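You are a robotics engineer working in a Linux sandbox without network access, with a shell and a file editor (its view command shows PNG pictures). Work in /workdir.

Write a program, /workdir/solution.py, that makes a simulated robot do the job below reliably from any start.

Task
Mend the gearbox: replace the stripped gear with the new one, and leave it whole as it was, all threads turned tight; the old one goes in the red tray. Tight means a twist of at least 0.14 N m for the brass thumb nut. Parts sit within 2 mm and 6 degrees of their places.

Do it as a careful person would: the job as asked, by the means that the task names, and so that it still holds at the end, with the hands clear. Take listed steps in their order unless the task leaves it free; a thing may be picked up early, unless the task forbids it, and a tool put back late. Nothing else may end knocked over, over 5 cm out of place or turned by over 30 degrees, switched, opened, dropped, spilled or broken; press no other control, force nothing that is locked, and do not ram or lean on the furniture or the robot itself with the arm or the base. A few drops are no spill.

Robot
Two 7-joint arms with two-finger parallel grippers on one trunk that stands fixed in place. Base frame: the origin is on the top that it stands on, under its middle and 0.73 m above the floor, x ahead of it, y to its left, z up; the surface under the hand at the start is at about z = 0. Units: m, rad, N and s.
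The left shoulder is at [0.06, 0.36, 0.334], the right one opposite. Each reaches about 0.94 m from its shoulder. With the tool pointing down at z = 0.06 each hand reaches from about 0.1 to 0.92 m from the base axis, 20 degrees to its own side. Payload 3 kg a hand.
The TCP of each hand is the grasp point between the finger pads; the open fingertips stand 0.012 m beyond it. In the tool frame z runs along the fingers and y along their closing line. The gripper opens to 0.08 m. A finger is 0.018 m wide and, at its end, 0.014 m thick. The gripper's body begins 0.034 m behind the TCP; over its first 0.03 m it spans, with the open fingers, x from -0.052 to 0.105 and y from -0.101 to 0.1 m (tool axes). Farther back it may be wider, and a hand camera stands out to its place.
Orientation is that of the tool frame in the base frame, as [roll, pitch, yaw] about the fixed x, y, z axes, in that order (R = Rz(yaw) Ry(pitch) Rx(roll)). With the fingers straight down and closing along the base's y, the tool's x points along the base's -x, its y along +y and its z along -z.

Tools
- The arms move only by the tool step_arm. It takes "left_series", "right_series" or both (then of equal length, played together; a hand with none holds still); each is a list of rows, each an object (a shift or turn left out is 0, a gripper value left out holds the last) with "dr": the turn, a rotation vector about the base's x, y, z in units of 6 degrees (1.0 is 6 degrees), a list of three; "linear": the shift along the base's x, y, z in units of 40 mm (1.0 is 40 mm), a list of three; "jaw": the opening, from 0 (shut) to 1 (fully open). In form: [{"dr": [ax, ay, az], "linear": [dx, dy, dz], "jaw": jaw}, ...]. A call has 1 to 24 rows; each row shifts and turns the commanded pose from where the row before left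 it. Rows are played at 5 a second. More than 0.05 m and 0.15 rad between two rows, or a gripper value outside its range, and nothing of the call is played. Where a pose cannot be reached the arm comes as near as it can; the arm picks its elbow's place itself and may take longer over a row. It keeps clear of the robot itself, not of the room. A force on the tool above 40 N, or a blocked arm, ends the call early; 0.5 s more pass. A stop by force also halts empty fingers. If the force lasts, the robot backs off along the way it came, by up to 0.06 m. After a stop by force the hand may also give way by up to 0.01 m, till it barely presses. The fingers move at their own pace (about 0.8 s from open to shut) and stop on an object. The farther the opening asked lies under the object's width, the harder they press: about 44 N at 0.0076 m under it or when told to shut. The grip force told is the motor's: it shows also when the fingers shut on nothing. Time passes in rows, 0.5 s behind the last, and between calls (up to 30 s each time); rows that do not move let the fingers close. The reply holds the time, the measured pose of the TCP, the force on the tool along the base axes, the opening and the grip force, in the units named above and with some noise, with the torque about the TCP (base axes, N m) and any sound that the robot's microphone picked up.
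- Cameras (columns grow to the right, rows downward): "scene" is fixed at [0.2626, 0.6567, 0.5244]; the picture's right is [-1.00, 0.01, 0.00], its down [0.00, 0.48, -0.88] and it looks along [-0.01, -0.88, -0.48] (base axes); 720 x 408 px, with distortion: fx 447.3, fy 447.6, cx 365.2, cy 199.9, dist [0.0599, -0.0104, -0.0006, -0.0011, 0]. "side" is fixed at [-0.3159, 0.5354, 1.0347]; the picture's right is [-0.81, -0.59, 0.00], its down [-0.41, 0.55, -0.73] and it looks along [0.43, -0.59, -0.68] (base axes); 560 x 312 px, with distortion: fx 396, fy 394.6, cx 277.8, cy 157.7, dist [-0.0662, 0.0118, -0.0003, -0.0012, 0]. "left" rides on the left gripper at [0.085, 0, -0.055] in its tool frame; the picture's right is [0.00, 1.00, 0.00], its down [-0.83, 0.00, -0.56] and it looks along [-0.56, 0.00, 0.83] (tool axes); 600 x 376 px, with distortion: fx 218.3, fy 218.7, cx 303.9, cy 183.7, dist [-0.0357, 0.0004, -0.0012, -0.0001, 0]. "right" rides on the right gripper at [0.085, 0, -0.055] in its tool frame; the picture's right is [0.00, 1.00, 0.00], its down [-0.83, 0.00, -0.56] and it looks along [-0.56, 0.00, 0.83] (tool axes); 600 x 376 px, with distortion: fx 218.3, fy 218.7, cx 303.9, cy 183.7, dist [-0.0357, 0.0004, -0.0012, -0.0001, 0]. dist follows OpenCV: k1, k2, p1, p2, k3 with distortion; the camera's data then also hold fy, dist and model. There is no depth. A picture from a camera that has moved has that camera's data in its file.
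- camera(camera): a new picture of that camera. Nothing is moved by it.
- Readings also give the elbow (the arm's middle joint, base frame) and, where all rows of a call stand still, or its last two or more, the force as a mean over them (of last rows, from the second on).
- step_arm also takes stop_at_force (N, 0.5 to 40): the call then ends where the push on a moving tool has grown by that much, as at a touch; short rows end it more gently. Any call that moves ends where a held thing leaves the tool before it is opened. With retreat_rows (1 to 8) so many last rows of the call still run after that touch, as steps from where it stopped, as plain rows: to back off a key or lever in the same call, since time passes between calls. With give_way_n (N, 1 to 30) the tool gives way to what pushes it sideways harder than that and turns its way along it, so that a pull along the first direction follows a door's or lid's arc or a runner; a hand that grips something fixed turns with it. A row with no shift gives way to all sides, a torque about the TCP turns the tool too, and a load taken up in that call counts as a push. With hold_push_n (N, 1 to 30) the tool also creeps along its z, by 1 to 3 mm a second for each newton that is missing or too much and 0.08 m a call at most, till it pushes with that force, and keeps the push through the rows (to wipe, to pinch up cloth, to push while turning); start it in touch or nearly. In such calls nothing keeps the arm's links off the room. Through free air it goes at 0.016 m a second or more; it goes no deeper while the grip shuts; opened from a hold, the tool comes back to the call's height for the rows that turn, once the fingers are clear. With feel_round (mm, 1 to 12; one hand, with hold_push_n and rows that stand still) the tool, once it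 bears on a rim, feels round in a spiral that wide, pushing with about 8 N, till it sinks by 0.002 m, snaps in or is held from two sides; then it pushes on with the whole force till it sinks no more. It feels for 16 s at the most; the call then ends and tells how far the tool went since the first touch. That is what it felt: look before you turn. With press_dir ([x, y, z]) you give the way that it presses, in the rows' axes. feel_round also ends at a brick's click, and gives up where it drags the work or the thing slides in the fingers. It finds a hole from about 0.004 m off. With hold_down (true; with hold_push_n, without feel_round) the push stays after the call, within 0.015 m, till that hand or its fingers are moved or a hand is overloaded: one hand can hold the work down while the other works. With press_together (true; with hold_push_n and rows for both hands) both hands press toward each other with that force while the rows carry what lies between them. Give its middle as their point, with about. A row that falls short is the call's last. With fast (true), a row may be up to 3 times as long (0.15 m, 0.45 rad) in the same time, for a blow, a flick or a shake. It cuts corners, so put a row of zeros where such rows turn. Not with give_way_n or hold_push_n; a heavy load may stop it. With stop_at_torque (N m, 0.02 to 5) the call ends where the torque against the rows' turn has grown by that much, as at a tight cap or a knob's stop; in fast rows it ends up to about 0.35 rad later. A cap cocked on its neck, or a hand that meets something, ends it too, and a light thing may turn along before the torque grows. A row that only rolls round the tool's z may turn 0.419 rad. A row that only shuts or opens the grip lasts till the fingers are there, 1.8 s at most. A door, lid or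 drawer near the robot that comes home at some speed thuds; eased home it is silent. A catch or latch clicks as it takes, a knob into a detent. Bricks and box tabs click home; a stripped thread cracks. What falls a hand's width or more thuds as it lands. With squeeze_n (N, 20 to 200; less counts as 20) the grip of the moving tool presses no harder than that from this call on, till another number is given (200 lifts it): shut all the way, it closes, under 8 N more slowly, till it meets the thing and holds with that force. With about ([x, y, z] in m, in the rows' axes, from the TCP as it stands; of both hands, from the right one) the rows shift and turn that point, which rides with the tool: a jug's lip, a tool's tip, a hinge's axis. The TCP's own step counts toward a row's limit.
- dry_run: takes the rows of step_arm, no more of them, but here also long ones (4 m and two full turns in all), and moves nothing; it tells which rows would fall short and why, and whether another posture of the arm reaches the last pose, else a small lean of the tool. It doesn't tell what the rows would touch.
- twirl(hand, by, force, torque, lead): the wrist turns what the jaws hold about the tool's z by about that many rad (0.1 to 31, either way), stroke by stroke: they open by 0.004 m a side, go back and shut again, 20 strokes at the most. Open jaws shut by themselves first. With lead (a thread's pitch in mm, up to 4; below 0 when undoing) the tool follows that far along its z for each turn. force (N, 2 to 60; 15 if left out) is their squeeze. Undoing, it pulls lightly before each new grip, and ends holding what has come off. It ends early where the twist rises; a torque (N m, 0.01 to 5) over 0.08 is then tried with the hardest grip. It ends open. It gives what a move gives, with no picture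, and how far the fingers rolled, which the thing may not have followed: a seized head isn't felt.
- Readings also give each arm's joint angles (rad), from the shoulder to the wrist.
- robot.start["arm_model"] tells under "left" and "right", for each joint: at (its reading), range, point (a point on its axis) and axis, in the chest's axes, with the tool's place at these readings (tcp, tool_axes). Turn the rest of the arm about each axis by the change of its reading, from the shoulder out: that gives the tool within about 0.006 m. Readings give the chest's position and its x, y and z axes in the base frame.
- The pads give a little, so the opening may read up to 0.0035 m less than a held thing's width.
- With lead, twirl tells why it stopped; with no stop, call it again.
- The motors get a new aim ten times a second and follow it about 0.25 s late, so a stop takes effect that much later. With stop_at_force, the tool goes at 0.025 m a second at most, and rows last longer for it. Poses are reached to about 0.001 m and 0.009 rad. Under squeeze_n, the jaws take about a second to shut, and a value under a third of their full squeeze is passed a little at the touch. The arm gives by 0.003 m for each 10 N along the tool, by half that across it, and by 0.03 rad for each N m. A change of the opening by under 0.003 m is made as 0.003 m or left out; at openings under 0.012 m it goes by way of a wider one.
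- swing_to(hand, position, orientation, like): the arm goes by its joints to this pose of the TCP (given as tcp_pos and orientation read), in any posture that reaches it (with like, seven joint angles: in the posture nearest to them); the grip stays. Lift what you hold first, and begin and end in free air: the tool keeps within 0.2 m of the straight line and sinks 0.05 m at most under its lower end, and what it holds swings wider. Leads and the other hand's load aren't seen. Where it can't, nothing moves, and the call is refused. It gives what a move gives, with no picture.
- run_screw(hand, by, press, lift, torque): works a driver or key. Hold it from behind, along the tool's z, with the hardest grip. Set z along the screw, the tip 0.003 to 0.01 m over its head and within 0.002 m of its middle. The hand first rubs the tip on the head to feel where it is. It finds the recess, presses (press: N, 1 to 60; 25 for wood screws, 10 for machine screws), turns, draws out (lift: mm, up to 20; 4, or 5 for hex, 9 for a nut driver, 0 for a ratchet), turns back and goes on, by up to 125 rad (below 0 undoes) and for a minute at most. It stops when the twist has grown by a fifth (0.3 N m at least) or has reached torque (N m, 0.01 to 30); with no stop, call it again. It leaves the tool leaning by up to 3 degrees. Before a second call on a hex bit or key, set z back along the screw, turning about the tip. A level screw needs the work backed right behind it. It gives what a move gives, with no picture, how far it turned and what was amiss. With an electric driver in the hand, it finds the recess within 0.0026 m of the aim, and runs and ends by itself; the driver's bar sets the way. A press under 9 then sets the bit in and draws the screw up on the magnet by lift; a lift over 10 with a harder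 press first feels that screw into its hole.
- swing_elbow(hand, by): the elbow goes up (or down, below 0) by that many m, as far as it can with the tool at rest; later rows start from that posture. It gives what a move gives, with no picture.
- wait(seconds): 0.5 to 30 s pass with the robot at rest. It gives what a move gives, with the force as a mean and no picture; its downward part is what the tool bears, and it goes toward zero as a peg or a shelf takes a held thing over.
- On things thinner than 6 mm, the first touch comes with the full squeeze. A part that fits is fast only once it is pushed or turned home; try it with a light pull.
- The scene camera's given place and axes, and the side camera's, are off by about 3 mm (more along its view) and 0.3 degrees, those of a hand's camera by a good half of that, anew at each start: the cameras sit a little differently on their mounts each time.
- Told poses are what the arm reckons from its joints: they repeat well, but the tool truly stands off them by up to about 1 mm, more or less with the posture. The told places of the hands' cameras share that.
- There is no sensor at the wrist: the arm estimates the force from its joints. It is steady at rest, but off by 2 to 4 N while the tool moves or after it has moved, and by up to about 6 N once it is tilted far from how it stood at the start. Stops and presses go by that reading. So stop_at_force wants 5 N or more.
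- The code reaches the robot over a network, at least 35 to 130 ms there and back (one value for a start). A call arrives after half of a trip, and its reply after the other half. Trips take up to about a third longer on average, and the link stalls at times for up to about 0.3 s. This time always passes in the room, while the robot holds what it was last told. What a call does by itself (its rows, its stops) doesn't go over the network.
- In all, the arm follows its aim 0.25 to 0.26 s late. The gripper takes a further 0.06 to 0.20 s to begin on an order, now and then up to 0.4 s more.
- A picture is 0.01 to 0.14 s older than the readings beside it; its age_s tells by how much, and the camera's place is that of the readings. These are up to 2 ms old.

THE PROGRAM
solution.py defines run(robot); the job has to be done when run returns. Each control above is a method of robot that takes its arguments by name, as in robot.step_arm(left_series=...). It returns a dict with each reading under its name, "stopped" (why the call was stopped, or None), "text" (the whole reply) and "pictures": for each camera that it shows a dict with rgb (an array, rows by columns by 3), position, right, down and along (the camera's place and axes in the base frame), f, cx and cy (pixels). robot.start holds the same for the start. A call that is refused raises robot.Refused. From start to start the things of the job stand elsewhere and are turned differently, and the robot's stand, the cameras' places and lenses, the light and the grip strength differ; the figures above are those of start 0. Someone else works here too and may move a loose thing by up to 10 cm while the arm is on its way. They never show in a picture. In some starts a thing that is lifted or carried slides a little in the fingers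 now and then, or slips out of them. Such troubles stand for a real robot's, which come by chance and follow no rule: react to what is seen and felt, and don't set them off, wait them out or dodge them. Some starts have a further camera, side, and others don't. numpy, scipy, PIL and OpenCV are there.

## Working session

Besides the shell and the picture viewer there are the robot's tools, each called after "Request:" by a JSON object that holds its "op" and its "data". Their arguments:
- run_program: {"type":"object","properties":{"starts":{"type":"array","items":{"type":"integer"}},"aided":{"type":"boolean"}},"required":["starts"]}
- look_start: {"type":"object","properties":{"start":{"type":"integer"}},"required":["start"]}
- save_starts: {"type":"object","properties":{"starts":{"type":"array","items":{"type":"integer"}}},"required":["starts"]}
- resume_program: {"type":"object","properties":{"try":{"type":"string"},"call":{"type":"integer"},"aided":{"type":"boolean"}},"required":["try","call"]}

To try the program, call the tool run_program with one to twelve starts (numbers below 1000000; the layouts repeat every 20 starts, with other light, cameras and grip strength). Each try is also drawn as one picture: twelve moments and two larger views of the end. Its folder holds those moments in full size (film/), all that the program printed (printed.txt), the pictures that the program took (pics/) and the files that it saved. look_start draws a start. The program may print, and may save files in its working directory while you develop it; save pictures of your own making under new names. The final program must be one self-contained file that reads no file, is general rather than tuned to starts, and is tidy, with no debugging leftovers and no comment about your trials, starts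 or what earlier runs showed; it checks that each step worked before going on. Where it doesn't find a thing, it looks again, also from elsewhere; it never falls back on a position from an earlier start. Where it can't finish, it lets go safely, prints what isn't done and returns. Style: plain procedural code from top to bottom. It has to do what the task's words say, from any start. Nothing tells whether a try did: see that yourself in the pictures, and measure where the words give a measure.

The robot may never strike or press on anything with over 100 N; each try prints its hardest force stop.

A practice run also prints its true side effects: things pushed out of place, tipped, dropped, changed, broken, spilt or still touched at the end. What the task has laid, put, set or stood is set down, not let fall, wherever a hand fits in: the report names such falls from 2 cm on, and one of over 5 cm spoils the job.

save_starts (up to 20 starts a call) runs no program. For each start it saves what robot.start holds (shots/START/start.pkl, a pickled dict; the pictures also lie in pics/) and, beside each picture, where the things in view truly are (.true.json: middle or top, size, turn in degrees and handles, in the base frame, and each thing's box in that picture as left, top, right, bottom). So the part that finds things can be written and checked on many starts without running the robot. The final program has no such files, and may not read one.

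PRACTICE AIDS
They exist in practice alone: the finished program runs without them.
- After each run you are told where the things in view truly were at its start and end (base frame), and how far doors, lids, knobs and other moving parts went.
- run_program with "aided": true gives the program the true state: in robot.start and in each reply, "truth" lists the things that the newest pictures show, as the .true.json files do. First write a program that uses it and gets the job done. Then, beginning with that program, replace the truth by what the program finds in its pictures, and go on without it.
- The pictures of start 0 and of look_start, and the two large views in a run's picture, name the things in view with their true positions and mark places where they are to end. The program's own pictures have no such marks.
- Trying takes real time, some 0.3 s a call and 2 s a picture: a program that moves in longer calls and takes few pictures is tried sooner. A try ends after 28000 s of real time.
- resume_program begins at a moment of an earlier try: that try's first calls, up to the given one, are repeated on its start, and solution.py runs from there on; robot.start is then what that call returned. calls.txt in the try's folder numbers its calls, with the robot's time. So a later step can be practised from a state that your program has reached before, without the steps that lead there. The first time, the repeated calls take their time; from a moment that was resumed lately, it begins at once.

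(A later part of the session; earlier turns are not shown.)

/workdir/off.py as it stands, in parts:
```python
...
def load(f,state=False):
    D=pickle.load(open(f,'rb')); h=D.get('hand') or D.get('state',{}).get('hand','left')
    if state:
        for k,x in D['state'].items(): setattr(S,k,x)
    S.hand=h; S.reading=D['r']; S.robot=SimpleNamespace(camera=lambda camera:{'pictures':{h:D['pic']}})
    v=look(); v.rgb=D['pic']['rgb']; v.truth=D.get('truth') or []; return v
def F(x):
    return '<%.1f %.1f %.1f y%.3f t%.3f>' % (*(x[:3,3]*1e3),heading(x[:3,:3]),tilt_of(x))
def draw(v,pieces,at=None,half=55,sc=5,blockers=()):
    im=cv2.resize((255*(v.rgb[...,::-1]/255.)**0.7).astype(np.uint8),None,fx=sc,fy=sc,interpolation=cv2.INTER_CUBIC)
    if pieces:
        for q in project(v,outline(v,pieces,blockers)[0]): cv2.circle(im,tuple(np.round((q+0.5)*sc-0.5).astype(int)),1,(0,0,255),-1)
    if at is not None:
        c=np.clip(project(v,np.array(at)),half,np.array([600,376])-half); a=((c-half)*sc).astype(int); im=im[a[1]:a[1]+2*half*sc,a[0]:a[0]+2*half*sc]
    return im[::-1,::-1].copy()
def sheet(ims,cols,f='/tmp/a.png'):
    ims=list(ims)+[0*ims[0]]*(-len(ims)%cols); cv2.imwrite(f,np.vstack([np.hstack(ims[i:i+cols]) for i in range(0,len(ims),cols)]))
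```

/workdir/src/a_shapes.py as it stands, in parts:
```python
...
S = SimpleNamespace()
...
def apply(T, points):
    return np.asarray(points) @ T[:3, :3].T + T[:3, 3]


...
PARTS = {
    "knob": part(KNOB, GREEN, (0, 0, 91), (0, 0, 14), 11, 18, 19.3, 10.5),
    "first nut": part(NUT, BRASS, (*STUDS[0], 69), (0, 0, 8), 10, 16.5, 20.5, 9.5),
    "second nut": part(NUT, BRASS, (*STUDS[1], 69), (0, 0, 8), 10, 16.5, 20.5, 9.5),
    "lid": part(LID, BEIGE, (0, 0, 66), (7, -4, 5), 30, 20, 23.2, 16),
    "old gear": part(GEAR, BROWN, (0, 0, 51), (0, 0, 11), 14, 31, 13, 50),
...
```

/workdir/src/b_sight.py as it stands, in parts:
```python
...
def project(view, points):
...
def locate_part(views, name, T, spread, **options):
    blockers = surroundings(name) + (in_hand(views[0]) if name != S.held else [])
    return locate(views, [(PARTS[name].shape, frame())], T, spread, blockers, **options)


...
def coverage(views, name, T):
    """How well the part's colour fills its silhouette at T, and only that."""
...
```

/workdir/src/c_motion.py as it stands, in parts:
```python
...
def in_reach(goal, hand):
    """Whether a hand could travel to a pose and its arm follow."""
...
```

View /workdir/runs/016_start0/film.png

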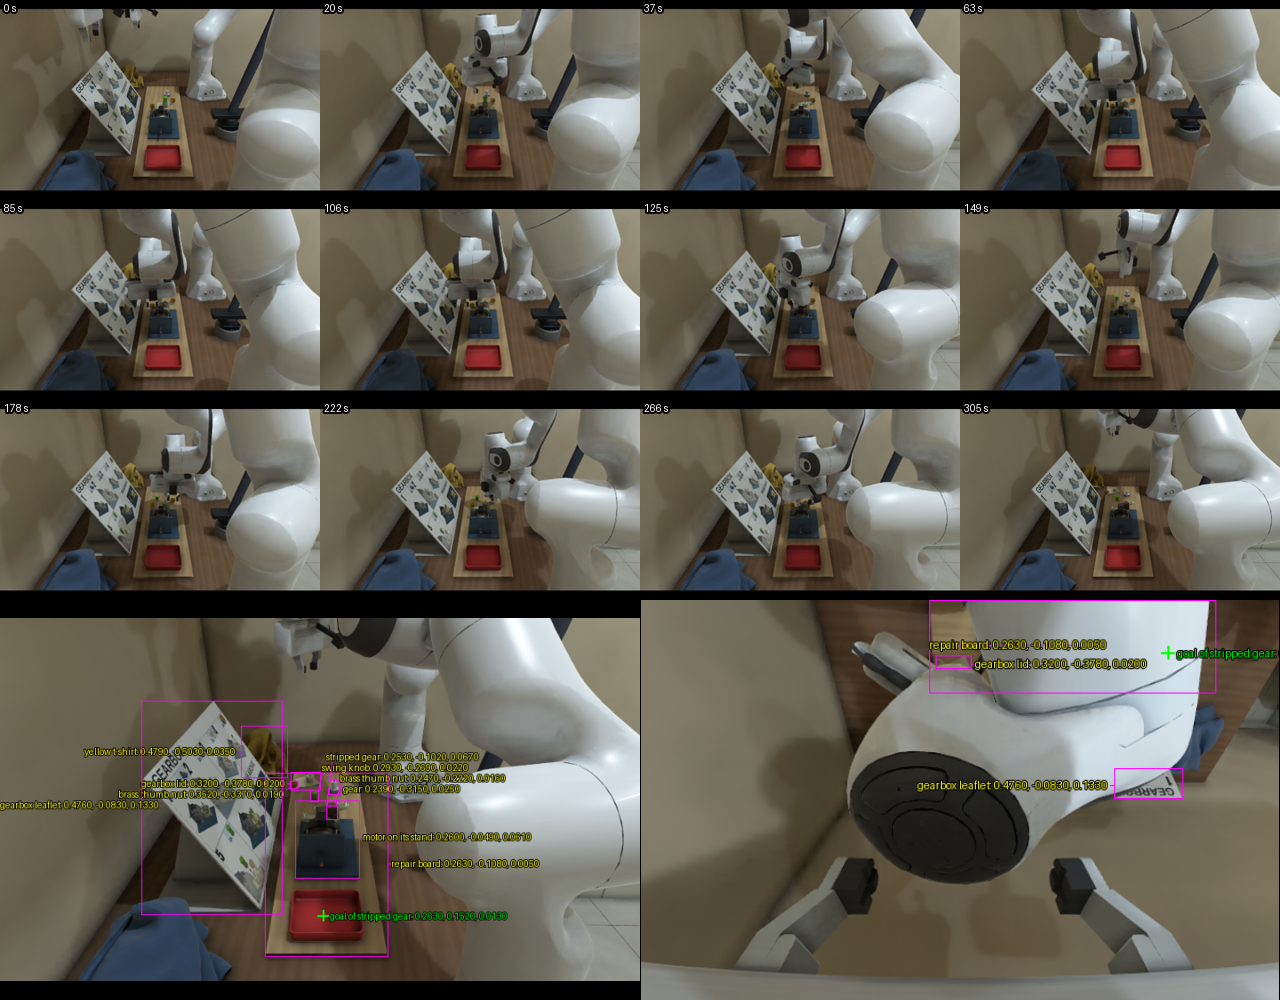

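```bash
cd /workdir && cat > lg.sh <<'E'
#!/bin/bash
# lg.sh run from to [all]
awk -v a=${2:-0} -v b=${3:-9999} '{ if ($1+0>0) t=$1+0; if (t>=a && t<=b && NF) print }' runs/$1/printed.txt | sed 's/hardest press of base, trunk or arm so far/PRESS/; s/stopped in row \([0-9]*\) ([a-z]* hand): /STOP\1 /; s/the force on the tool changed by as much.*/force/; s/  */ /g' | { if [ -n "$4" ]; then cat; else grep -v -E ' play [0-9]+ <.*[0-9]$| play .*PRESS: [0-9]+ N$|in_reach.*True'; fi; } | cut -c1-${W:-200}
E
chmod +x lg.sh; ./lg.sh 016_start0 222 294 | head -50; echo; ./lg.sh 016_start6 0 402 | grep -v -E 'fit <|^ *[0-9.]+ \.* (rest|look [1-6] )' | head -90; grep -m3 -n 'hardest' runs/016_start6/printed.txt | cut -c1-220
```

```text
 233.1 set_down
 233.1 . choose_spot -> <247.5 -222.8 28.1 y1.927 t0.000v> 
 245.1 . look 14 <247.2 -222.6 98.5 y1.927 t0.006v> w 19.7 held second nut <247.1 -222.7 79.6 y1.459 t0.004> nut[247, -222, 88] y-138.0 t0
 245.1 .. fit <239.2 -315.1 9.2 y-0.039 t0.000> -> (<239.6 -313.9 9.4 y-0.039 t0.000> 0.597) 
 245.1 . still_there new gear #14 -> True 
 247.0 . touch_down <247.5 -222.8 28.1 y1.927 t0.000v>
 249.7 .. play 12 <247.1 -222.0 26.2 y1.929 t0.004v> lag 0.0 F [1.2, -0.2, 1.3] M 0.12 w 19.7 44.2 STOP10 force
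 249.7 . touch_down -> -0.0019 
 252.4 . look 15 <247.6 -221.6 61.4 y1.920 t0.004v> w 36.5 nut[247, -222, 16] y-138.0 t0
 252.4 .. fit <247.0 -222.0 9.2 y1.461 t0.000> -> (<246.8 -221.6 9.1 y1.461 t0.000> 0.662) 
 252.4 . still_there second nut #15 -> True 
 252.4 ===== lay_aside lid
 252.4 take_off lid left
 259.5 . look 16 <251.6 -102.4 136.4 y-1.056 t0.002v> w 36.5 lid[263, -114, 77] y-90.0 t0
 259.5 . fit <252.7 -102.9 0.2 y-0.002 t0.000> -> (<252.5 -102.3 0.2 y-0.001 t0.000> 0.6829) 
 269.2 set_down
 269.2 . choose_spot -> <307.3 -372.4 29.2 y-0.586 t0.000v> 
 272.6 . look 17 <306.8 -371.4 99.0 y-0.597 t0.004v> w 23.0 held lid <306.7 -371.4 79.0 y0.458 t0.005> lid[321, -377, 89] y-64.0 t2 nut[352, -337, 87] y172.0 t2
 272.6 .. fit <292.5 -267.9 9.2 y-1.242 t0.000> -> (<292.1 -268.7 9.1 y-1.242 t0.000> 0.7414) 
 272.6 . still_there knob #17 -> True 
 274.5 . touch_down <307.3 -372.4 29.2 y-0.586 t0.000v>
 277.1 .. play 12 <306.3 -372.2 29.0 y-0.599 t0.007v> lag 0.0 F [1.7, -1.1, 1.9] M 0.25 w 23.0 44.3 STOP10 force
 277.1 . touch_down -> -0.0001993 
 279.9 . look 18 <306.3 -371.6 63.8 y-0.599 t0.002v> w 38.9 lid[320, -378, 20] y-64.0 t0 nut[352, -337, 19] y172.0 t0
 279.9 .. fit <306.3 -372.2 9.2 y0.456 t0.000> -> (<306.5 -372.1 9.3 y0.456 t0.000> 0.7863) 
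 279.9 . still_there lid #18 -> True 
 279.9 ===== discard old gear
 279.9 take_off old gear right
 279.9 . rest
Setback: the hand did not get where it was sent.
 283.9 take_off old gear right
 283.9 . rest
Setback: the hand did not get where it was sent.
 286.3 take_off old gear right
 286.3 . rest
Setback: the hand did not get where it was sent.
 288.7 take_off old gear right
 288.7 . rest
Setback: the hand did not get where it was sent.
 291.1 take_off old gear right
 291.1 . rest
Setback: the hand did not get where it was sent.
Not done: put the old gear in the red tray; put the new gear in; put the lid on; tighten the first nut; tighten the second nut; press the knob on.
 293.4 ===== withdraw None
 293.4 rest
Setback: the hand did not get where it was sent.

 0.0 rest
 3.2 ===== get_bearings None
 3.2 find_gearbox
 8.2 find_gearbox -> (#1 #2) cpu 1.1
 8.2 calibrate (#1 #2)
 17.0 search new gear (#1 #2)
 17.0 . blobs (#1 #2) new gear -> ([292.0, -212.0, 8.0] [300.0, -184.0, 88.0] [304.0, 48.0, 32.0] [412.0, -104.0, 32.0] [264.0, 180.0, 8.0]) 
 17.0 . recognise new gear [292.0, -212.0, 8.0] -> (<296.0 -209.1 6.6 y0.027 t0.008> 1.668)
 17.0 ===== lay_aside knob
 17.0 take_off knob left
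 23.9 . look 7 <252.6 48.8 158.9 y-1.049 t0.002v> w 79.9 knob[253, 47, 104] y-90.0 t0
 35.7 . play 1 <252.5 47.1 114.6 y-1.053 t0.002v> lag 0.6 F [-0.6, 1.5, -2.5] M -0.05 w 19.5 43.9 heard: pop
 37.4 set_down
 37.4 . choose_spot -> <291.5 -72.8 26.8 y2.396 t0.000v> 
 44.5 . look 8 <292.5 -70.7 97.0 y2.393 t0.005v> w 19.5 held knob <292.6 -70.9 78.8 y-2.844 t0.005> knob[293, -71, 92] y107.0 t0
 46.6 . touch_down <291.5 -72.8 26.8 y2.396 t0.000v>
 49.3 .. play 12 <292.2 -70.5 26.8 y2.395 t0.005v> lag 0.0 F [0.2, 1.4, 2.4] M -0.02 w 19.3 43.5 STOP9 force
 49.3 . touch_down -> 6.854e-08 
 52.3 . look 9 <291.9 -70.3 61.4 y2.395 t0.004v> w 35.3 knob[293, -71, 22] y107.0 t0
 52.3 . still_there knob #9 -> True 
 52.3 ===== lay_aside first nut
 52.3 take_off first nut left
 54.9 . look 10 <308.2 59.3 135.2 y1.896 t0.003v> w 35.3 nut[309, 59, 76] y-90.0 t0
 54.9 . unscrew first nut
 139.9 set_down
 139.9 . choose_spot -> <290.4 -133.2 25.5 y-0.764 t0.007v> 
 145.2 . look 11 <290.3 -133.1 95.6 y-0.770 t0.011v> w 20.7 held first nut <290.1 -133.0 78.7 y-1.625 t0.004> nut[290, -133, 86] y54.0 t0
 145.2 . still_there new gear #11 -> True 
 145.2 . still_there knob #11 -> True 
 147.2 . touch_down <290.4 -133.2 25.5 y-0.764 t0.007v>
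 149.7 .. play 12 <289.9 -132.6 25.0 y-0.770 t0.012v> lag 0.0 F [1.8, 3.3, 0.0] M 0.03 w 20.7 44.6 STOP9 force
 149.7 . touch_down -> -0.0005022 
 152.8 . look 12 <289.9 -132.4 59.5 y-0.770 t0.012v> w 36.7 nut[290, -133, 16] y55.0 t0 knob[292, -71, 22] y107.0 t0
 152.8 . still_there first nut #12 -> False 
Setback: the first nut did not stay where it was set down.
 152.8 pick first nut left
 152.8 . search first nut
 156.1 .. look 13 <360.3 -40.2 300.4 y0.005 t0.445v> w 36.7 
 157.5 .. look 14 <359.8 -140.2 300.1 y0.003 t0.443v> w 36.7 
 157.5 .. blobs (#13 #14) first nut -> ([288.0, -132.0, 24.0]) 
 157.5 .. recognise first nut [288.0, -132.0, 24.0] -> (<288.9 -131.2 30.6 y-3.117 t0.033v> 1.625)
Setback: there is no way to reach the place.
 157.5 ===== lay_aside second nut
 157.5 take_off second nut left
 168.0 . look 15 <216.3 7.5 136.8 y1.630 t0.006v> w 36.7 nut[216, 7, 76] y-90.0 t0
 168.0 . unscrew second nut
 249.6 set_down
 249.6 . choose_spot -> <200.6 -87.6 27.1 y-2.630 t0.005v> 
Setback: the hand did not get where it was sent.
 258.3 set_down
 258.3 .. in_reach <200.6 -87.6 27.1 y-2.630 t0.005v> left -> False 
 258.3 .. in_reach <185.5 -87.4 27.1 y-1.216 t0.005v> left -> False 
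 258.3 .. in_reach <185.4 -102.4 27.1 y-0.936 t0.005v> left -> False 
 258.3 .. in_reach <230.4 -102.8 27.1 y-0.848 t0.005v> left -> False 
 258.3 . choose_spot -> <215.7 -72.8 27.1 y1.672 t0.005v> 
 263.9 . look 16 <214.3 -73.1 97.1 y1.672 t0.005v> w 20.7 held second nut <214.4 -73.0 78.6 y1.085 t0.002> nut[214, -73, 86] y-166.0 t0
 263.9 . still_there knob #16 -> True 
 263.9 . still_there first nut #16 -> False 
 263.9 . search first nut
 273.3 .. look 17 <359.5 -39.0 298.4 y-0.007 t0.456v> w 20.7 held second nut <351.4 -39.0 281.8 y-0.594 t0.461> nut[355, -39, 289] y97.0 t26
Setback: the hand did not get where it was sent.
 276.4 set_down
 276.4 .. in_reach <290.1 -133.4 27.1 y-0.764 t0.005v> left -> False 
 276.4 .. in_reach <290.1 -133.4 27.1 y-0.475 t0.005v> left -> False 
 276.4 .. in_reach <335.2 -118.8 27.1 y-0.101 t0.005v> left -> False 
 276.4 .. in_reach <305.1 -133.5 27.1 y-0.162 t0.005v> left -> False 
 276.4 .. in_reach <290.2 -133.5 27.1 y2.341 t0.005v> left -> False 
 276.4 .. in_reach <290.1 -133.4 27.1 y0.102 t0.005v> left -> False 
 276.4 .. in_reach <320.1 -133.7 27.1 y0.151 t0.005v> left -> False 
 276.4 .. in_reach <305.1 -133.6 27.1 y0.416 t0.005v> left -> False 
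 276.4 .. in_reach <290.1 -133.5 27.1 y0.680 t0.005v> left -> False 
 276.4 .. in_reach <290.2 -133.3 27.1 y-2.209 t0.005v> left -> False 
 276.4 .. in_reach <290.2 -133.3 27.1 y-1.631 t0.005v> left -> False 
 276.4 .. in_reach <290.2 -133.4 27.1 y-2.498 t0.005v> left -> False 
 276.4 .. in_reach <290.1 -133.3 27.1 y-1.342 t0.005v> left -> False 
 276.4 .. in_reach <290.1 -133.3 27.1 y-1.053 t0.005v> left -> False 
 276.4 .. in_reach <290.2 -133.4 27.1 y-3.075 t0.005v> left -> False 
 276.4 .. in_reach <274.0 -268.2 27.1 y-2.028 t0.005v> left -> False 
 276.4 .. in_reach <290.2 -133.5 27.1 y2.630 t0.005v> left -> False 
 276.4 .. in_reach <320.1 -133.6 27.1 y-0.427 t0.005v> left -> False 
 276.4 .. in_reach <274.0 -268.2 27.1 y-2.317 t0.005v> left -> False 
 276.4 .. in_reach <274.0 -268.2 27.1 y-1.739 t0.005v> left -> False 
 276.4 .. in_reach <274.0 -268.2 27.1 y-2.606 t0.005v> left -> False 
 276.4 .. in_reach <274.0 -268.2 27.1 y-1.450 t0.005v> left -> False 
 276.4 .. in_reach <290.2 -133.5 27.1 y2.052 t0.005v> left -> False 
 276.4 .. in_reach <274.1 -268.3 27.1 y-2.895 t0.005v> left -> False 
 276.4 .. in_reach <273.9 -268.2 27.1 y-1.161 t0.005v> left -> False 
 276.4 .. in_reach <290.2 -133.5 27.1 y1.763 t0.005v> left -> False 
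 276.4 .. in_reach <334.9 -148.8 27.1 y-0.127 t0.005v> left -> False 
 276.4 .. in_reach <273.9 -268.2 27.1 y-0.872 t0.005v> left -> False 
289: 332.7 ..     play 16 <308.8 -245.1 485.1 y0.720 t0.031v> lag 0.0 F [0.6, -1.1, 0.5] M -0.27 w 79.9 0.1 the right forearm leant on something, up to 38 N hardest press of base, trunk or arm so far: 35 N stopped in row
290: 336.6 ..     play 16 <252.8 47.5 147.3 y2.547 t0.001v> lag -0.3 F [0.3, -0.9, 0.8] M -0.03 w 79.9 0.0 hardest press of base, trunk or arm so far: 35 N
292: 338.1 ..     play 4 <252.9 47.0 147.2 y1.039 t0.003v> lag -0.4 F [0.9, -0.7, -0.3] M -0.09 w 79.9 0.0 hardest press of base, trunk or arm so far: 35 N
```

```bash
cd /workdir; ls runs | tail -4; ./lg.sh 016_start6 276.5 402 | grep -v -E 'fit <|in_reach' | head -60; echo; ./lg.sh 016_start13 14 402 | grep -v -E 'fit <|in_reach|touch_down|STOP[0-9]+ force' | head -60
```

```text
015_start7
016_start0
016_start13
016_start6
 285.9 . look 18 <334.3 -105.0 96.9 y0.203 t0.007v> w 20.7 held second nut <334.4 -104.9 78.4 y-0.384 t0.004> nut[334, -105, 87] y110.0 t0
 285.9 . still_there new gear #18 -> True 
 285.9 . still_there knob #18 -> True 
 287.9 . touch_down <335.3 -103.8 27.1 y0.202 t0.005v>
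 290.6 .. play 12 <334.9 -104.9 26.5 y0.201 t0.005v> lag 0.0 F [1.9, 3.4, 0.9] M 0.27 w 20.7 44.3 STOP10 force
 290.6 . touch_down -> -0.0006001 
 293.7 . look 19 <335.1 -104.5 61.5 y0.201 t0.007v> w 36.7 nut[290, -133, 16] y55.0 t0 nut[335, -105, 16] y110.0 t0 knob[292, -71, 22] y107.0 t0
 293.7 . still_there second nut #19 -> True 
 293.7 ===== lay_aside lid
 293.7 take_off lid left
 297.4 . look 20 <251.5 47.5 135.1 y-1.054 t0.004v> w 36.7 lid[262, 36, 77] y-90.0 t0
 305.9 set_down
 305.9 . choose_spot -> <200.1 -132.8 28.3 y-2.079 t0.002v> 
 312.1 . look 21 <200.5 -132.6 98.2 y-2.076 t0.007v> w 23.0 held lid <200.7 -132.4 78.5 y-1.033 t0.004> lid[197, -147, 90] y-149.0 t0
 312.1 . still_there new gear #21 -> True 
 314.1 . touch_down <200.1 -132.8 28.3 y-2.079 t0.002v>
 316.6 .. play 12 <200.1 -132.6 27.7 y-2.074 t0.003v> lag 0.0 F [-0.9, 3.2, 2.4] M -0.13 w 23.0 44.2 STOP9 force
 316.6 . touch_down -> -0.0005984 
 319.4 . look 22 <200.4 -132.4 62.6 y-2.074 t0.003v> w 39.1 lid[196, -147, 20] y-149.0 t0
 319.4 . still_there lid #22 -> True 
 319.4 ===== discard old gear
 319.4 take_off old gear right
 319.4 . rest
 325.7 . calibrate ()
 327.6 .. play 19 <326.7 -340.1 596.0 y0.123 t0.008v> lag 0.0 F [-0.1, 0.7, 1.3] M -0.14 w 79.9 0.0 the right forearm leant on something, up to 34 N STOP3 the arm was blocked (forearm on something out
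 329.7 .. play 20 <318.9 -297.1 545.6 y0.396 t0.018v> lag 0.0 F [0.4, 0.3, 0.3] M -0.15 w 79.9 0.1 the right forearm leant on something, up to 31 N STOP4 the arm was blocked; the commanded pose is now
 331.0 .. play 18 <309.2 -247.2 487.3 y0.709 t0.030v> lag 0.0 F [-0.4, -0.4, 0.7] M -0.19 w 79.9 0.0 the right forearm leant on something, up to 32 N STOP4 the arm was blocked; the commanded pose is n
Setback: the hand did not get where it was sent.
 331.0 take_off old gear right
 331.0 . calibrate ()
 332.7 .. play 16 <308.8 -245.1 485.1 y0.720 t0.031v> lag 0.0 F [0.6, -1.1, 0.5] M -0.27 w 79.9 0.1 the right forearm leant on something, up to 38 N PRESS: 35 N STOP2 the arm was blocked (forearm on s
 336.6 .. look 23 <252.8 47.5 147.3 y2.547 t0.001v> w 79.9 
 338.1 .. look 24 <252.9 47.0 147.2 y1.039 t0.003v> w 79.9 
 339.8 .. look 25 <253.1 47.2 146.9 y-0.464 t0.002v> w 79.9 
Setback: the hand did not get where it was sent.
 346.4 take_off old gear right
 346.4 . calibrate ()
 354.2 .. look 26 <253.0 47.4 148.1 y2.547 t0.005v> w 79.9 
 355.8 .. look 27 <253.1 47.7 147.7 y1.039 t0.002v> w 79.9 
 357.3 .. look 28 <252.9 47.3 147.9 y-0.463 t0.005v> w 79.9 
Setback: the hand did not get where it was sent.
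 360.6 take_off old gear right
 360.6 . calibrate ()
 368.4 .. look 29 <252.7 47.1 147.8 y2.541 t0.007v> w 79.9 
 370.0 .. look 30 <252.3 47.4 147.9 y1.027 t0.005v> w 79.9 
 371.6 .. look 31 <252.7 47.6 148.3 y-0.468 t0.002v> w 79.9 
Setback: the hand did not get where it was sent.
 374.8 take_off old gear right
 374.8 . calibrate ()
 382.6 .. look 32 <252.5 47.8 148.0 y2.545 t0.001v> w 79.9 
 384.2 .. look 33 <252.4 47.2 147.5 y1.037 t0.005v> w 79.9 
 385.8 .. look 34 <253.0 47.5 147.8 y-0.470 t0.003v> w 79.9 
Setback: the hand did not get where it was sent.
Not done: put the old gear in the red tray; put the new gear in; put the lid on; tighten the first nut; tighten the second nut; press the knob on.
 389.0 ===== withdraw None
 389.0 rest
Setback: the hand did not get where it was sent.
 391.5 rest
Setback: the hand did not get where it was sent.
 394.0 rest

 14.6 . look 6 <252.0 -52.4 147.4 y2.058 t0.003v> w 80.1 lid[263, -64, 76] y-90.0 t0 knob[253, -53, 104] y-90.0 t0
 14.6 search new gear (#1 #2)
 14.6 . blobs (#1 #2) new gear -> ([228.0, -176.0, 16.0] [312.0, 0.0, 24.0] [76.0, -280.0, 8.0] [232.0, -104.0, 8.0] [304.0, 92.0, 32.0]) 
 14.6 . recognise new gear [228.0, -176.0, 16.0] -> (<232.3 -177.3 22.2 y3.125 t0.167v> 1.602)
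 14.6 ===== lay_aside knob
 14.6 take_off knob left
 21.6 . look 7 <252.7 -52.1 160.0 y-1.053 t0.004v> w 80.1 knob[253, -53, 104] y-90.0 t0
 32.5 . play 1 <253.0 -52.6 113.4 y-1.056 t0.003v> lag 1.0 F [-0.2, -1.0, -1.8] M -0.18 w 19.6 42.4 heard: pop
 34.1 set_down
 34.1 . choose_spot -> <336.7 -188.0 26.1 y-0.155 t0.003v> 
 37.9 . look 8 <335.7 -188.8 96.8 y-0.159 t0.004v> w 19.6 held knob <335.9 -188.8 79.1 y0.889 t0.001> knob[336, -189, 92] y-39.0 t0
 45.2 . look 9 <335.5 -188.6 61.2 y-0.159 t0.004v> w 35.7 knob[336, -189, 22] y-39.0 t0
 45.2 . still_there knob #9 -> True 
 45.2 ===== lay_aside first nut
 45.2 take_off first nut left
 54.0 . look 10 <307.3 -41.5 135.1 y1.761 t0.002v> w 35.7 nut[309, -41, 76] y-90.0 t0
 54.0 . unscrew first nut
 134.7 set_down
 134.7 . choose_spot -> <290.3 -367.5 25.5 y-2.339 t0.007v> 
 144.3 . look 11 <289.9 -367.7 95.8 y-2.344 t0.011v> w 20.6 held first nut <289.7 -367.8 78.7 y-3.062 t0.005> nut[290, -368, 87] y-37.0 t0
 151.7 . look 12 <289.9 -367.4 59.0 y-2.344 t0.012v> w 36.7 nut[290, -367, 16] y-36.0 t0
 151.7 . still_there first nut #12 -> True 
 151.7 ===== lay_aside second nut
 151.7 take_off second nut left
 157.1 . look 13 <216.3 -91.3 135.0 y1.543 t0.004v> w 36.7 nut[216, -93, 76] y-90.0 t0
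 157.1 . unscrew second nut
 237.3 set_down
 237.3 . choose_spot -> <291.1 -158.5 26.0 y2.035 t0.005v> 
 247.9 . look 14 <291.5 -158.7 95.9 y2.028 t0.004v> w 20.6 held second nut <291.6 -158.7 78.3 y1.521 t0.005> nut[291, -158, 87] y-145.0 t0
 247.9 . still_there new gear #14 -> True 
 255.3 . look 15 <291.0 -158.0 59.4 y2.027 t0.004v> w 36.7 gear[233, -178, 25] y-141.0 t0 nut[290, -158, 16] y-145.0 t0 knob[336, -189, 22] y-39.0 t0
 255.3 . still_there second nut #15 -> True 
 255.3 ===== lay_aside lid
 255.3 take_off lid left
 262.3 . look 16 <251.9 -52.7 135.6 y-1.056 t0.004v> w 36.7 lid[261, -64, 77] y-91.0 t0
 273.4 set_down
 273.4 . choose_spot -> <272.8 -263.1 28.5 y-2.027 t0.004v> 
 277.0 . look 17 <272.6 -263.0 98.6 y-2.027 t0.001v> w 23.1 held lid <272.7 -262.9 78.5 y-0.978 t0.004> lid[268, -278, 90] y-146.0 t0
 277.0 . still_there new gear #17 -> True 
 284.4 . look 18 <272.4 -262.5 63.6 y-2.027 t0.002v> w 39.2 lid[269, -277, 20] y-146.0 t0
 284.4 . still_there lid #18 -> False 
Setback: the lid did not stay where it was set down.
 284.4 pick lid left
 284.4 . search lid
 289.4 .. look 19 <359.4 -40.7 300.0 y0.003 t0.454v> w 39.2 
 290.8 .. look 20 <358.4 -141.3 300.3 y0.000 t0.454v> w 39.2 
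 290.8 .. blobs (#19 #20) lid -> ([268.0, -272.0, 24.0] [288.0, -40.0, 32.0] [80.0, 264.0, 32.0] [204.0, -88.0, 8.0] [280.0, -212.0, 120.0]) 
 290.8 .. recognise lid [268.0, -272.0, 24.0] -> (<270.6 -263.2 7.9 y-0.986 t0.005> 1.762)
 290.8 . choose_grasp lid left -> (left <270.6 -263.2 28.4 y-2.030 t0.000v>) 
 298.4 . look 21 <268.6 -263.3 88.0 y-2.025 t0.004v> w 39.2 lid[269, -277, 20] y-146.0 t0
 298.4 . still_there lid #21 -> False 
Setback: the lid is not where it was seen.
 298.4 pick lid left
 298.4 . search lid
 303.4 .. look 22 <359.6 -40.4 300.0 y0.007 t0.458v> w 39.2 
 304.9 .. look 23 <359.2 -140.7 299.4 y0.003 t0.457v> w 39.2 
 304.9 .. blobs (#22 #23) lid -> ([268.0, -264.0, 32.0] [284.0, -40.0, 8.0] [64.0, 284.0, 8.0] [204.0, -92.0, 8.0] [104.0, -304.0, 32.0]) 
 304.9 .. recognise lid [268.0, -264.0, 32.0] -> (<270.3 -263.7 6.4 y-0.985 t0.001> 1.794)
 304.9 . choose_grasp lid left -> (left <270.3 -263.7 28.4 y-2.031 t0.000v>) 
 312.5 . look 24 <269.6 -264.2 88.8 y-2.027 t0.005v> w 39.2 lid[269, -277, 20] y-146.0 t0
```

View /workdir/runs/016_start6/film.png

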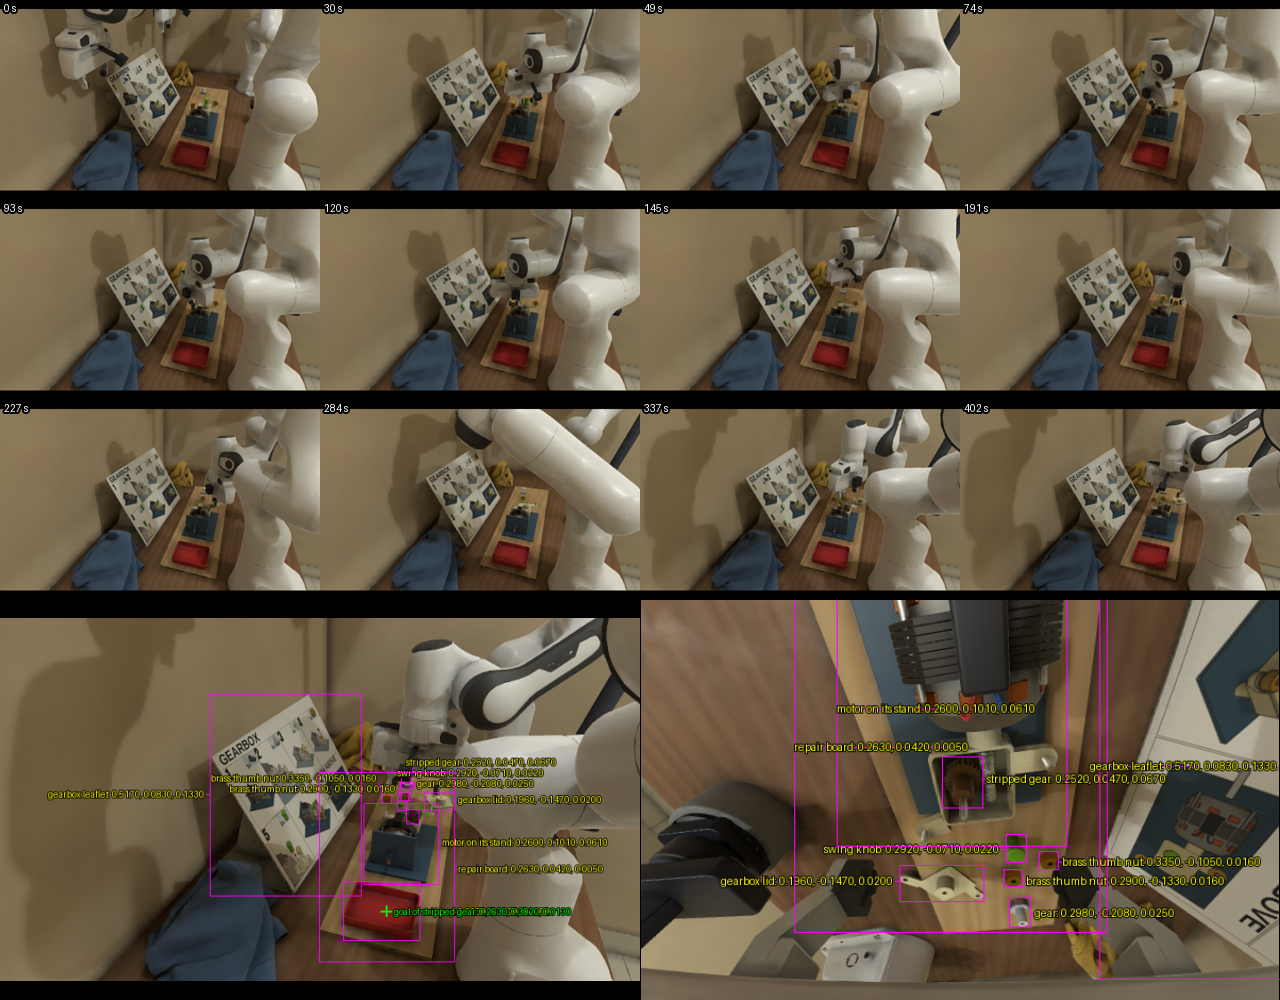

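```bash
cd /workdir && python3 - <<'E'
import pickle,glob,numpy as np
np.set_printoptions(suppress=True,precision=2,linewidth=200)
for run in ('016_start6','016_start0'):
  for f in sorted(glob.glob(f'runs/{run}/v*.pkl'))[:26]:
    D=pickle.load(open(f,'rb')); r=D['r']; h=D['state']['hand']
    print(f[-7:-4],h[0],'%5.0f'%r['time_s'],np.array(r[h+'_tcp_pos']),np.array(r[h+'_joint angles']),'elb',np.array(r[h+'_elbow']), ('| R',np.array(r['right_joint angles']),np.array(r['right_elbow'])) if f.endswith('001.pkl') else '')
D=pickle.load(open('shots/0/start.pkl','rb'))
for h in ('left','right'):
    m=D['arm_model'][h]; print(h, type(m), m.keys() if isinstance(m,dict) else '')
    print(m)
E
grep -n 'leant' runs/016_start6/printed.txt | cut -c1-330 | head -3; grep -n -A3 'hand did not get' runs/016_start6/printed.txt | head -5 | cut -c1-300; sed -n 1,4p runs/016_start6/calls.txt | cut -c1-200
```

```text
001 l     7 [ 0.36 -0.04  0.3 ] [0.39 0.07 0.43 2.05 0.29 1.35 0.7 ] elb [0.14 0.29 0.64] ('| R', array([ 0.38, -0.77, -0.18,  1.98, -0.13,  1.92,  0.2 ]), array([-0.08, -0.43,  0.62]))
002 l     8 [ 0.36 -0.14  0.3 ] [0.49 0.32 0.48 1.75 0.22 1.37 0.89] elb [0.19 0.25 0.61] 
003 l    12 [0.25 0.05 0.15] [ 0.5  -0.2   0.58  2.83  0.23  0.49  1.25] elb [0.04 0.32 0.66] 
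004 l    14 [0.25 0.05 0.15] [ 0.7  -0.18  0.36  2.84  0.14  0.48 -0.2 ] elb [0.06 0.33 0.66] 
005 l    15 [0.25 0.05 0.15] [ 0.87 -0.17  0.17  2.83  0.06  0.48 -1.64] elb [0.07 0.33 0.66] 
006 l    17 [0.25 0.05 0.15] [ 1.04 -0.17 -0.02  2.84 -0.01  0.47 -3.09] elb [0.07 0.34 0.66] 
007 l    24 [0.25 0.05 0.16] [ 0.65 -0.22  0.4   2.83  0.17  0.52 -0.15] elb [0.05 0.33 0.66] 
008 l    44 [ 0.29 -0.07  0.1 ] [ 0.76  0.28  0.3   2.43 -0.18  0.45 -2.68] elb [0.16 0.23 0.61] 
009 l    52 [ 0.29 -0.07  0.06] [ 0.74  0.39  0.29  2.41 -0.29  0.38 -2.61] elb [0.19 0.21 0.6 ] 
010 l    55 [0.31 0.06 0.14] [ 0.52 -0.07  0.38  2.76  0.06  0.44 -3.55] elb [0.09 0.31 0.65] 
011 l   145 [ 0.29 -0.13  0.1 ] [ 1.28  0.39 -0.14  2.23  0.12  0.53  0.28] elb [0.13 0.18 0.59] 
012 l   153 [ 0.29 -0.13  0.06] [ 1.28  0.48 -0.13  2.22  0.15  0.46  0.26] elb [0.13 0.16 0.58] 
013 l   156 [ 0.36 -0.04  0.3 ] [ 1.09  0.07 -0.29  2.04  0.34  1.36  0.68] elb [0.13 0.28 0.64] 
014 l   158 [ 0.36 -0.14  0.3 ] [ 1.18  0.3  -0.29  1.74  0.43  1.42  0.76] elb [0.15 0.21 0.61] 
015 l   168 [0.22 0.01 0.14] [ 1.44 -0.08 -0.29  2.77 -0.04  0.45 -3.47] elb [0.09 0.31 0.66] 
016 l   264 [ 0.21 -0.07  0.1 ] [ 2.86 -1.45 -1.67  2.4  -1.57  1.42 -2.5 ] elb [0.39 0.37 0.36] 
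017 l   273 [ 0.36 -0.04  0.3 ] [ 2.59 -0.92 -1.5   2.03 -0.5   1.43  1.35] elb [0.32 0.42 0.53] 
018 l   286 [ 0.33 -0.1   0.1 ] [ 2.86 -1.56 -1.64  2.14 -1.6   1.51  2.06] elb [0.39 0.37 0.33] 
019 l   294 [ 0.34 -0.1   0.06] [ 2.86 -1.64 -1.69  2.13 -1.7   1.51  2.05] elb [0.39 0.37 0.3 ] 
020 l   297 [0.25 0.05 0.14] [ 2.38 -1.41 -1.55  2.7  -1.48  1.44  0.88] elb [0.34 0.51 0.38] 
021 l   312 [ 0.2  -0.13  0.1 ] [ 2.06  0.43 -0.72  2.33  0.55  0.54 -1.16] elb [0.02 0.17 0.6 ] 
022 l   319 [ 0.2  -0.13  0.06] [ 1.98  0.51 -0.62  2.31  0.64  0.49 -1.23] elb [0.02 0.14 0.58] 
023 r   337 [0.25 0.05 0.15] [ 0.97  0.05  0.15  2.56 -0.02  0.53 -1.41] elb [ 0.11 -0.27  0.65] 
024 r   338 [0.25 0.05 0.15] [ 1.    0.05  0.13  2.57 -0.02  0.52  0.1 ] elb [ 0.1  -0.27  0.65] 
025 r   340 [0.25 0.05 0.15] [ 1.03  0.05  0.1   2.57 -0.01  0.52  1.6 ] elb [ 0.1  -0.27  0.65] 
026 r   354 [0.25 0.05 0.15] [ 2.31  0.14 -1.16  2.56  0.24  0.55 -1.59] elb [ 0.06 -0.25  0.64] 
001 l     4 [ 0.36 -0.04  0.3 ] [0.62 0.07 0.2  2.05 0.32 1.35 0.7 ] elb [0.13 0.29 0.64] ('| R', array([-0.12, -0.75,  0.06,  1.98,  0.04,  1.91, -0.06]), array([-0.09, -0.34,  0.62]))
002 l     5 [ 0.36 -0.14  0.3 ] [0.69 0.3  0.25 1.75 0.29 1.38 0.85] elb [0.18 0.23 0.61] 
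003 l     9 [ 0.25 -0.1   0.15] [ 0.91  0.18  0.26  2.4  -0.08  0.57  1.47] elb [0.13 0.24 0.63] 
004 l    10 [ 0.25 -0.1   0.15] [ 0.73  0.19  0.44  2.39 -0.14  0.59  0.02] elb [0.14 0.25 0.63] 
005 l    12 [ 0.25 -0.1   0.15] [ 0.53  0.21  0.63  2.39 -0.23  0.59 -1.43] elb [0.15 0.25 0.63] 
006 l    13 [ 0.25 -0.1   0.15] [ 0.34  0.26  0.81  2.38 -0.34  0.61 -2.85] elb [0.17 0.26 0.63] 
007 l    20 [ 0.25 -0.1   0.16] [ 0.73  0.16  0.44  2.39 -0.11  0.62  0.21] elb [0.13 0.25 0.63] 
008 l    37 [ 0.29 -0.27  0.1 ] [ 0.79  0.74  0.48  1.7  -0.45  0.81 -0.8 ] elb [0.22 0.14 0.52] 
009 l    44 [ 0.29 -0.27  0.06] [ 0.81  0.81  0.46  1.69 -0.48  0.76 -0.79] elb [0.23 0.13 0.5 ] 
010 l    50 [ 0.31 -0.09  0.14] [-0.02  0.48  1.05  2.31 -0.68  0.69 -3.04] elb [0.24 0.29 0.6 ] 
011 l   141 [ 0.36 -0.04  0.3 ] [0.81 0.07 0.   2.05 0.33 1.35 0.68] elb [0.13 0.29 0.64] 
012 l   142 [ 0.36 -0.14  0.3 ] [0.86 0.29 0.07 1.75 0.34 1.39 0.81] elb [0.17 0.23 0.61] 
013 l   153 [ 0.22 -0.14  0.14] [ 0.68  0.3   0.57  2.3  -0.29  0.61 -3.29] elb [0.16 0.22 0.62] 
014 l   245 [ 0.25 -0.22  0.1 ] [ 1.15  0.53  0.12  1.98 -0.09  0.63 -3.04] elb [0.15 0.15 0.57] 
015 l   252 [ 0.25 -0.22  0.06] [ 1.13  0.61  0.13  1.97 -0.13  0.57 -3.02] elb [0.16 0.13 0.55] 
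016 l   260 [ 0.25 -0.1   0.14] [ 1.51  0.21 -0.32  2.4   0.12  0.55  0.04] elb [0.09 0.22 0.63] 
017 l   273 [ 0.31 -0.37  0.1 ] [ 1.43  1.03 -0.3   1.09  0.3   1.05  0.52] elb [0.13 0.06 0.43] 
018 l   280 [ 0.31 -0.37  0.06] [ 1.42  1.1  -0.29  1.07  0.31  1.01  0.52] elb [0.13 0.05 0.41] 
left <class 'dict'> dict_keys(['at', 'range', 'point', 'axis', 'slides', 'tcp', 'tool_axes'])
{'at': [0.56165, -0.03124, 0.12479, 1.93679, 0.00419, 1.23674, 0.68539], 'range': [[-2.86234, 2.86234], [-1.72788, 1.72788], [-2.86234, 2.86234], [0.10472, 3.03687], [-2.86234, 2.86234], [-0.57596, 3.12414], [-3.64774, 2.07694]], 'point': [[0.06, 0.36, 0.0], [0.06, 0.36, 0.0], [0.0516, 0.3653, 0.3159], [0.1154, 0.313, 0.3184], [0.417, 0.0661, 0.2701], [0.417, 0.0661, 0.2701], [0.4851, 0.0105, 0.163]], 'axis': [[0.0, 0.0, -1.0], [0.5326, 0.8464, 0.0], [0.0265, -0.0167, -0.9995], [0.6338, 0.7735, 0.0039], [-0.7313, 0.5976, 0.3288], [0.6328, 0.7744, -0.0001], [0.0008, -0.0006, 1.0]], 'slides': [False, False, False, False, False, False, False], 'tcp': [0.485, 0.0105, 0.063], 'tool_axes': [[-1.0, -0.0002, 0.0008], [-0.0002, 1.0, 0.0006], [-0.0008, 0.0006, -1.0]]}
right <class 'dict'> dict_keys(['at', 'range', 'point', 'axis', 'slides', 'tcp', 'tool_axes'])
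{'at': [-0.14957, -0.68906, -0.00663, 2.6529, -0.00506, 1.1781, -0.15219], 'range': [[-2.86234, 2.86234], [-1.72788, 1.72788], [-2.86234, 2.86234], [0.10472, 3.03687], [-2.86234, 2.86234], [-0.57596, 3.12414], [-3.64774, 2.07694]], 'point': [[0.06, -0.36, 0.0], [0.06, -0.36, 0.0], [-0.1387, -0.3301, 0.2439], [-0.0758, -0.3401, 0.2964], [0.306, -0.3993, 0.2255], [0.306, -0.3993, 0.2255], [0.3929, -0.4127, 0.1185]], 'axis': [[0.0, 0.0, 1.0], [0.149, 0.9888, 0.0], [-0.6287, 0.0947, 0.7719], [0.154, 0.9881, 0.0042], [0.913, -0.1407, -0.383], [0.1521, 0.9884, -0.0004], [-0.0004, -0.0004, -1.0]], 'slides': [False, False, False, False, False, False, False], 'tcp': [0.3929, -0.4128, 0.0185], 'tool_axes': [[-1.0, 0.0005, 0.0004], [0.0005, 1.0, -0.0004], [-0.0004, -0.0004, -1.0]]}
283: 327.6 ..     play 19 <326.7 -340.1 596.0 y0.123 t0.008v> lag 0.0 F [-0.1, 0.7, 1.3] M -0.14 w 79.9 0.0 the right forearm leant on something, up to 34 N stopped in row 3 (right hand): the arm was blocked (forearm on something outside); the com
284: 329.7 ..     play 20 <318.9 -297.1 545.6 y0.396 t0.018v> lag 0.0 F [0.4, 0.3, 0.3] M -0.15 w 79.9 0.1 the right forearm leant on something, up to 31 N stopped in row 4 (right hand): the arm was blocked; the commanded pose is now the measured
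285: 331.0 ..     play 18 <309.2 -247.2 487.3 y0.709 t0.030v> lag 0.0 F [-0.4, -0.4, 0.7] M -0.19 w 79.9 0.0 the right forearm leant on something, up to 32 N stopped in row 4 (right hand): the arm was blocked; the commanded pose is now the measured
170:Setback: the hand did not get where it was sent.
171- 258.3  set_down
172- 258.3 .. in_reach <200.6 -87.6 27.1 y-2.630 t0.005v> left -> False 
173- 258.3 .. in_reach <185.5 -87.4 27.1 y-1.216 t0.005v> left -> False 
--
1 0.8 s step_arm
2 3.2 s step_arm
3 6.8 s step_arm
4 6.9 s camera
```

```bash
cd /workdir && cat > /tmp/t.py <<'E'
exec(open('/workdir/off.py').read())
ims=[]
for f,name in (('016_start6/v012','first nut'),('016_start6/v016','first nut'),('016_start13/v018','lid'),('016_start13/v021','lid'),('016_start0/v018','lid'),('016_start6/v022','lid'),('016_start0/v015','second nut'),('016_start13/v009','knob')):
    v=load(f'runs/{f}.pkl',state=True)
    T, q = locate_part([v], name, S.loose[name], [0.003, 0.003, 0.0005, 0, 0, 0.05 * (name == "lid")])
    mask=np.zeros(v.tint.shape[:2],np.uint8)
    for body in PARTS[name].shape: cv2.fillConvexPoly(mask, cv2.convexHull(project(v, apply(T, body.corners)).astype(np.int32)), 1)
    m=cv2.erode(mask,np.ones((3,3),np.uint8))>0
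    print(f,name,F(S.loose[name]),F(T),'q %.2f cov %.2f'%(q,coverage([v],name,T)),'tint',np.percentile(v.tint[m],[20,50,80],axis=0).T.ravel(),'light',v.rgb[m].mean(0))
    ims.append(draw(v,[(PARTS[name].shape,T)],apply(T,PARTS[name].middle),half=60,sc=3))
sheet(ims,4)
E
python3 /tmp/t.py
```

```text
016_start6/v012 first nut <289.7 -132.5 8.6 y-1.625 t0.000> <289.5 -133.1 8.6 y-1.625 t0.000> q 0.66 cov 0.16 tint [ 0.39  0.4   0.49 -1.84 -1.74 -1.41] light [77.78 49.18  6.34]
016_start6/v016 first nut <288.9 -131.2 30.6 y-1.314 t3.109> <288.4 -133.0 30.6 y-1.314 t3.109> q 0.30 cov 0.17 tint [ 0.38  0.39  0.43 -1.75 -1.67 -1.36] light [83.31 54.67  8.81]
016_start13/v018 lid <273.0 -262.1 8.4 y-0.978 t0.000> <272.1 -262.5 8.3 y-0.988 t0.000> q 0.82 cov 0.00 tint [ 0.14  0.15  0.16 -0.35 -0.33 -0.3 ] light [118.36 101.43  72.22]
016_start13/v021 lid <270.6 -263.2 8.4 y-0.986 t0.000> <272.1 -261.8 8.0 y-0.987 t0.000> q 0.82 cov 0.00 tint [ 0.14  0.15  0.16 -0.34 -0.32 -0.3 ] light [107.28  92.11  65.67]
016_start0/v018 lid <306.3 -372.2 9.2 y0.456 t0.000> <306.5 -372.1 9.3 y0.456 t0.000> q 0.79 cov 0.84 tint [ 0.04  0.05  0.06 -0.28 -0.26 -0.25] light [98.28 92.63 68.79]
016_start6/v022 lid <200.3 -132.4 8.6 y-1.031 t0.000> <200.2 -132.8 8.8 y-1.036 t0.000> q 0.79 cov 0.32 tint [ 0.08  0.12  0.13 -0.42 -0.39 -0.32] light [101.73  91.47  62.35]
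016_start0/v015 second nut <247.0 -222.0 9.2 y1.461 t0.000> <246.8 -221.6 9.1 y1.461 t0.000> q 0.66 cov 0.76 tint [ 0.27  0.28  0.4  -1.36 -1.22 -1.1 ] light [98.63 71.09 18.11]
016_start13/v009 knob <336.1 -188.4 8.4 y0.889 t0.000> <335.6 -188.4 8.5 y0.889 t0.000> q 0.65 cov 0.81 tint [-0.29 -0.26 -0.14 -1.25 -1.09 -1.  ] light [66.31 83.85 25.31]
```

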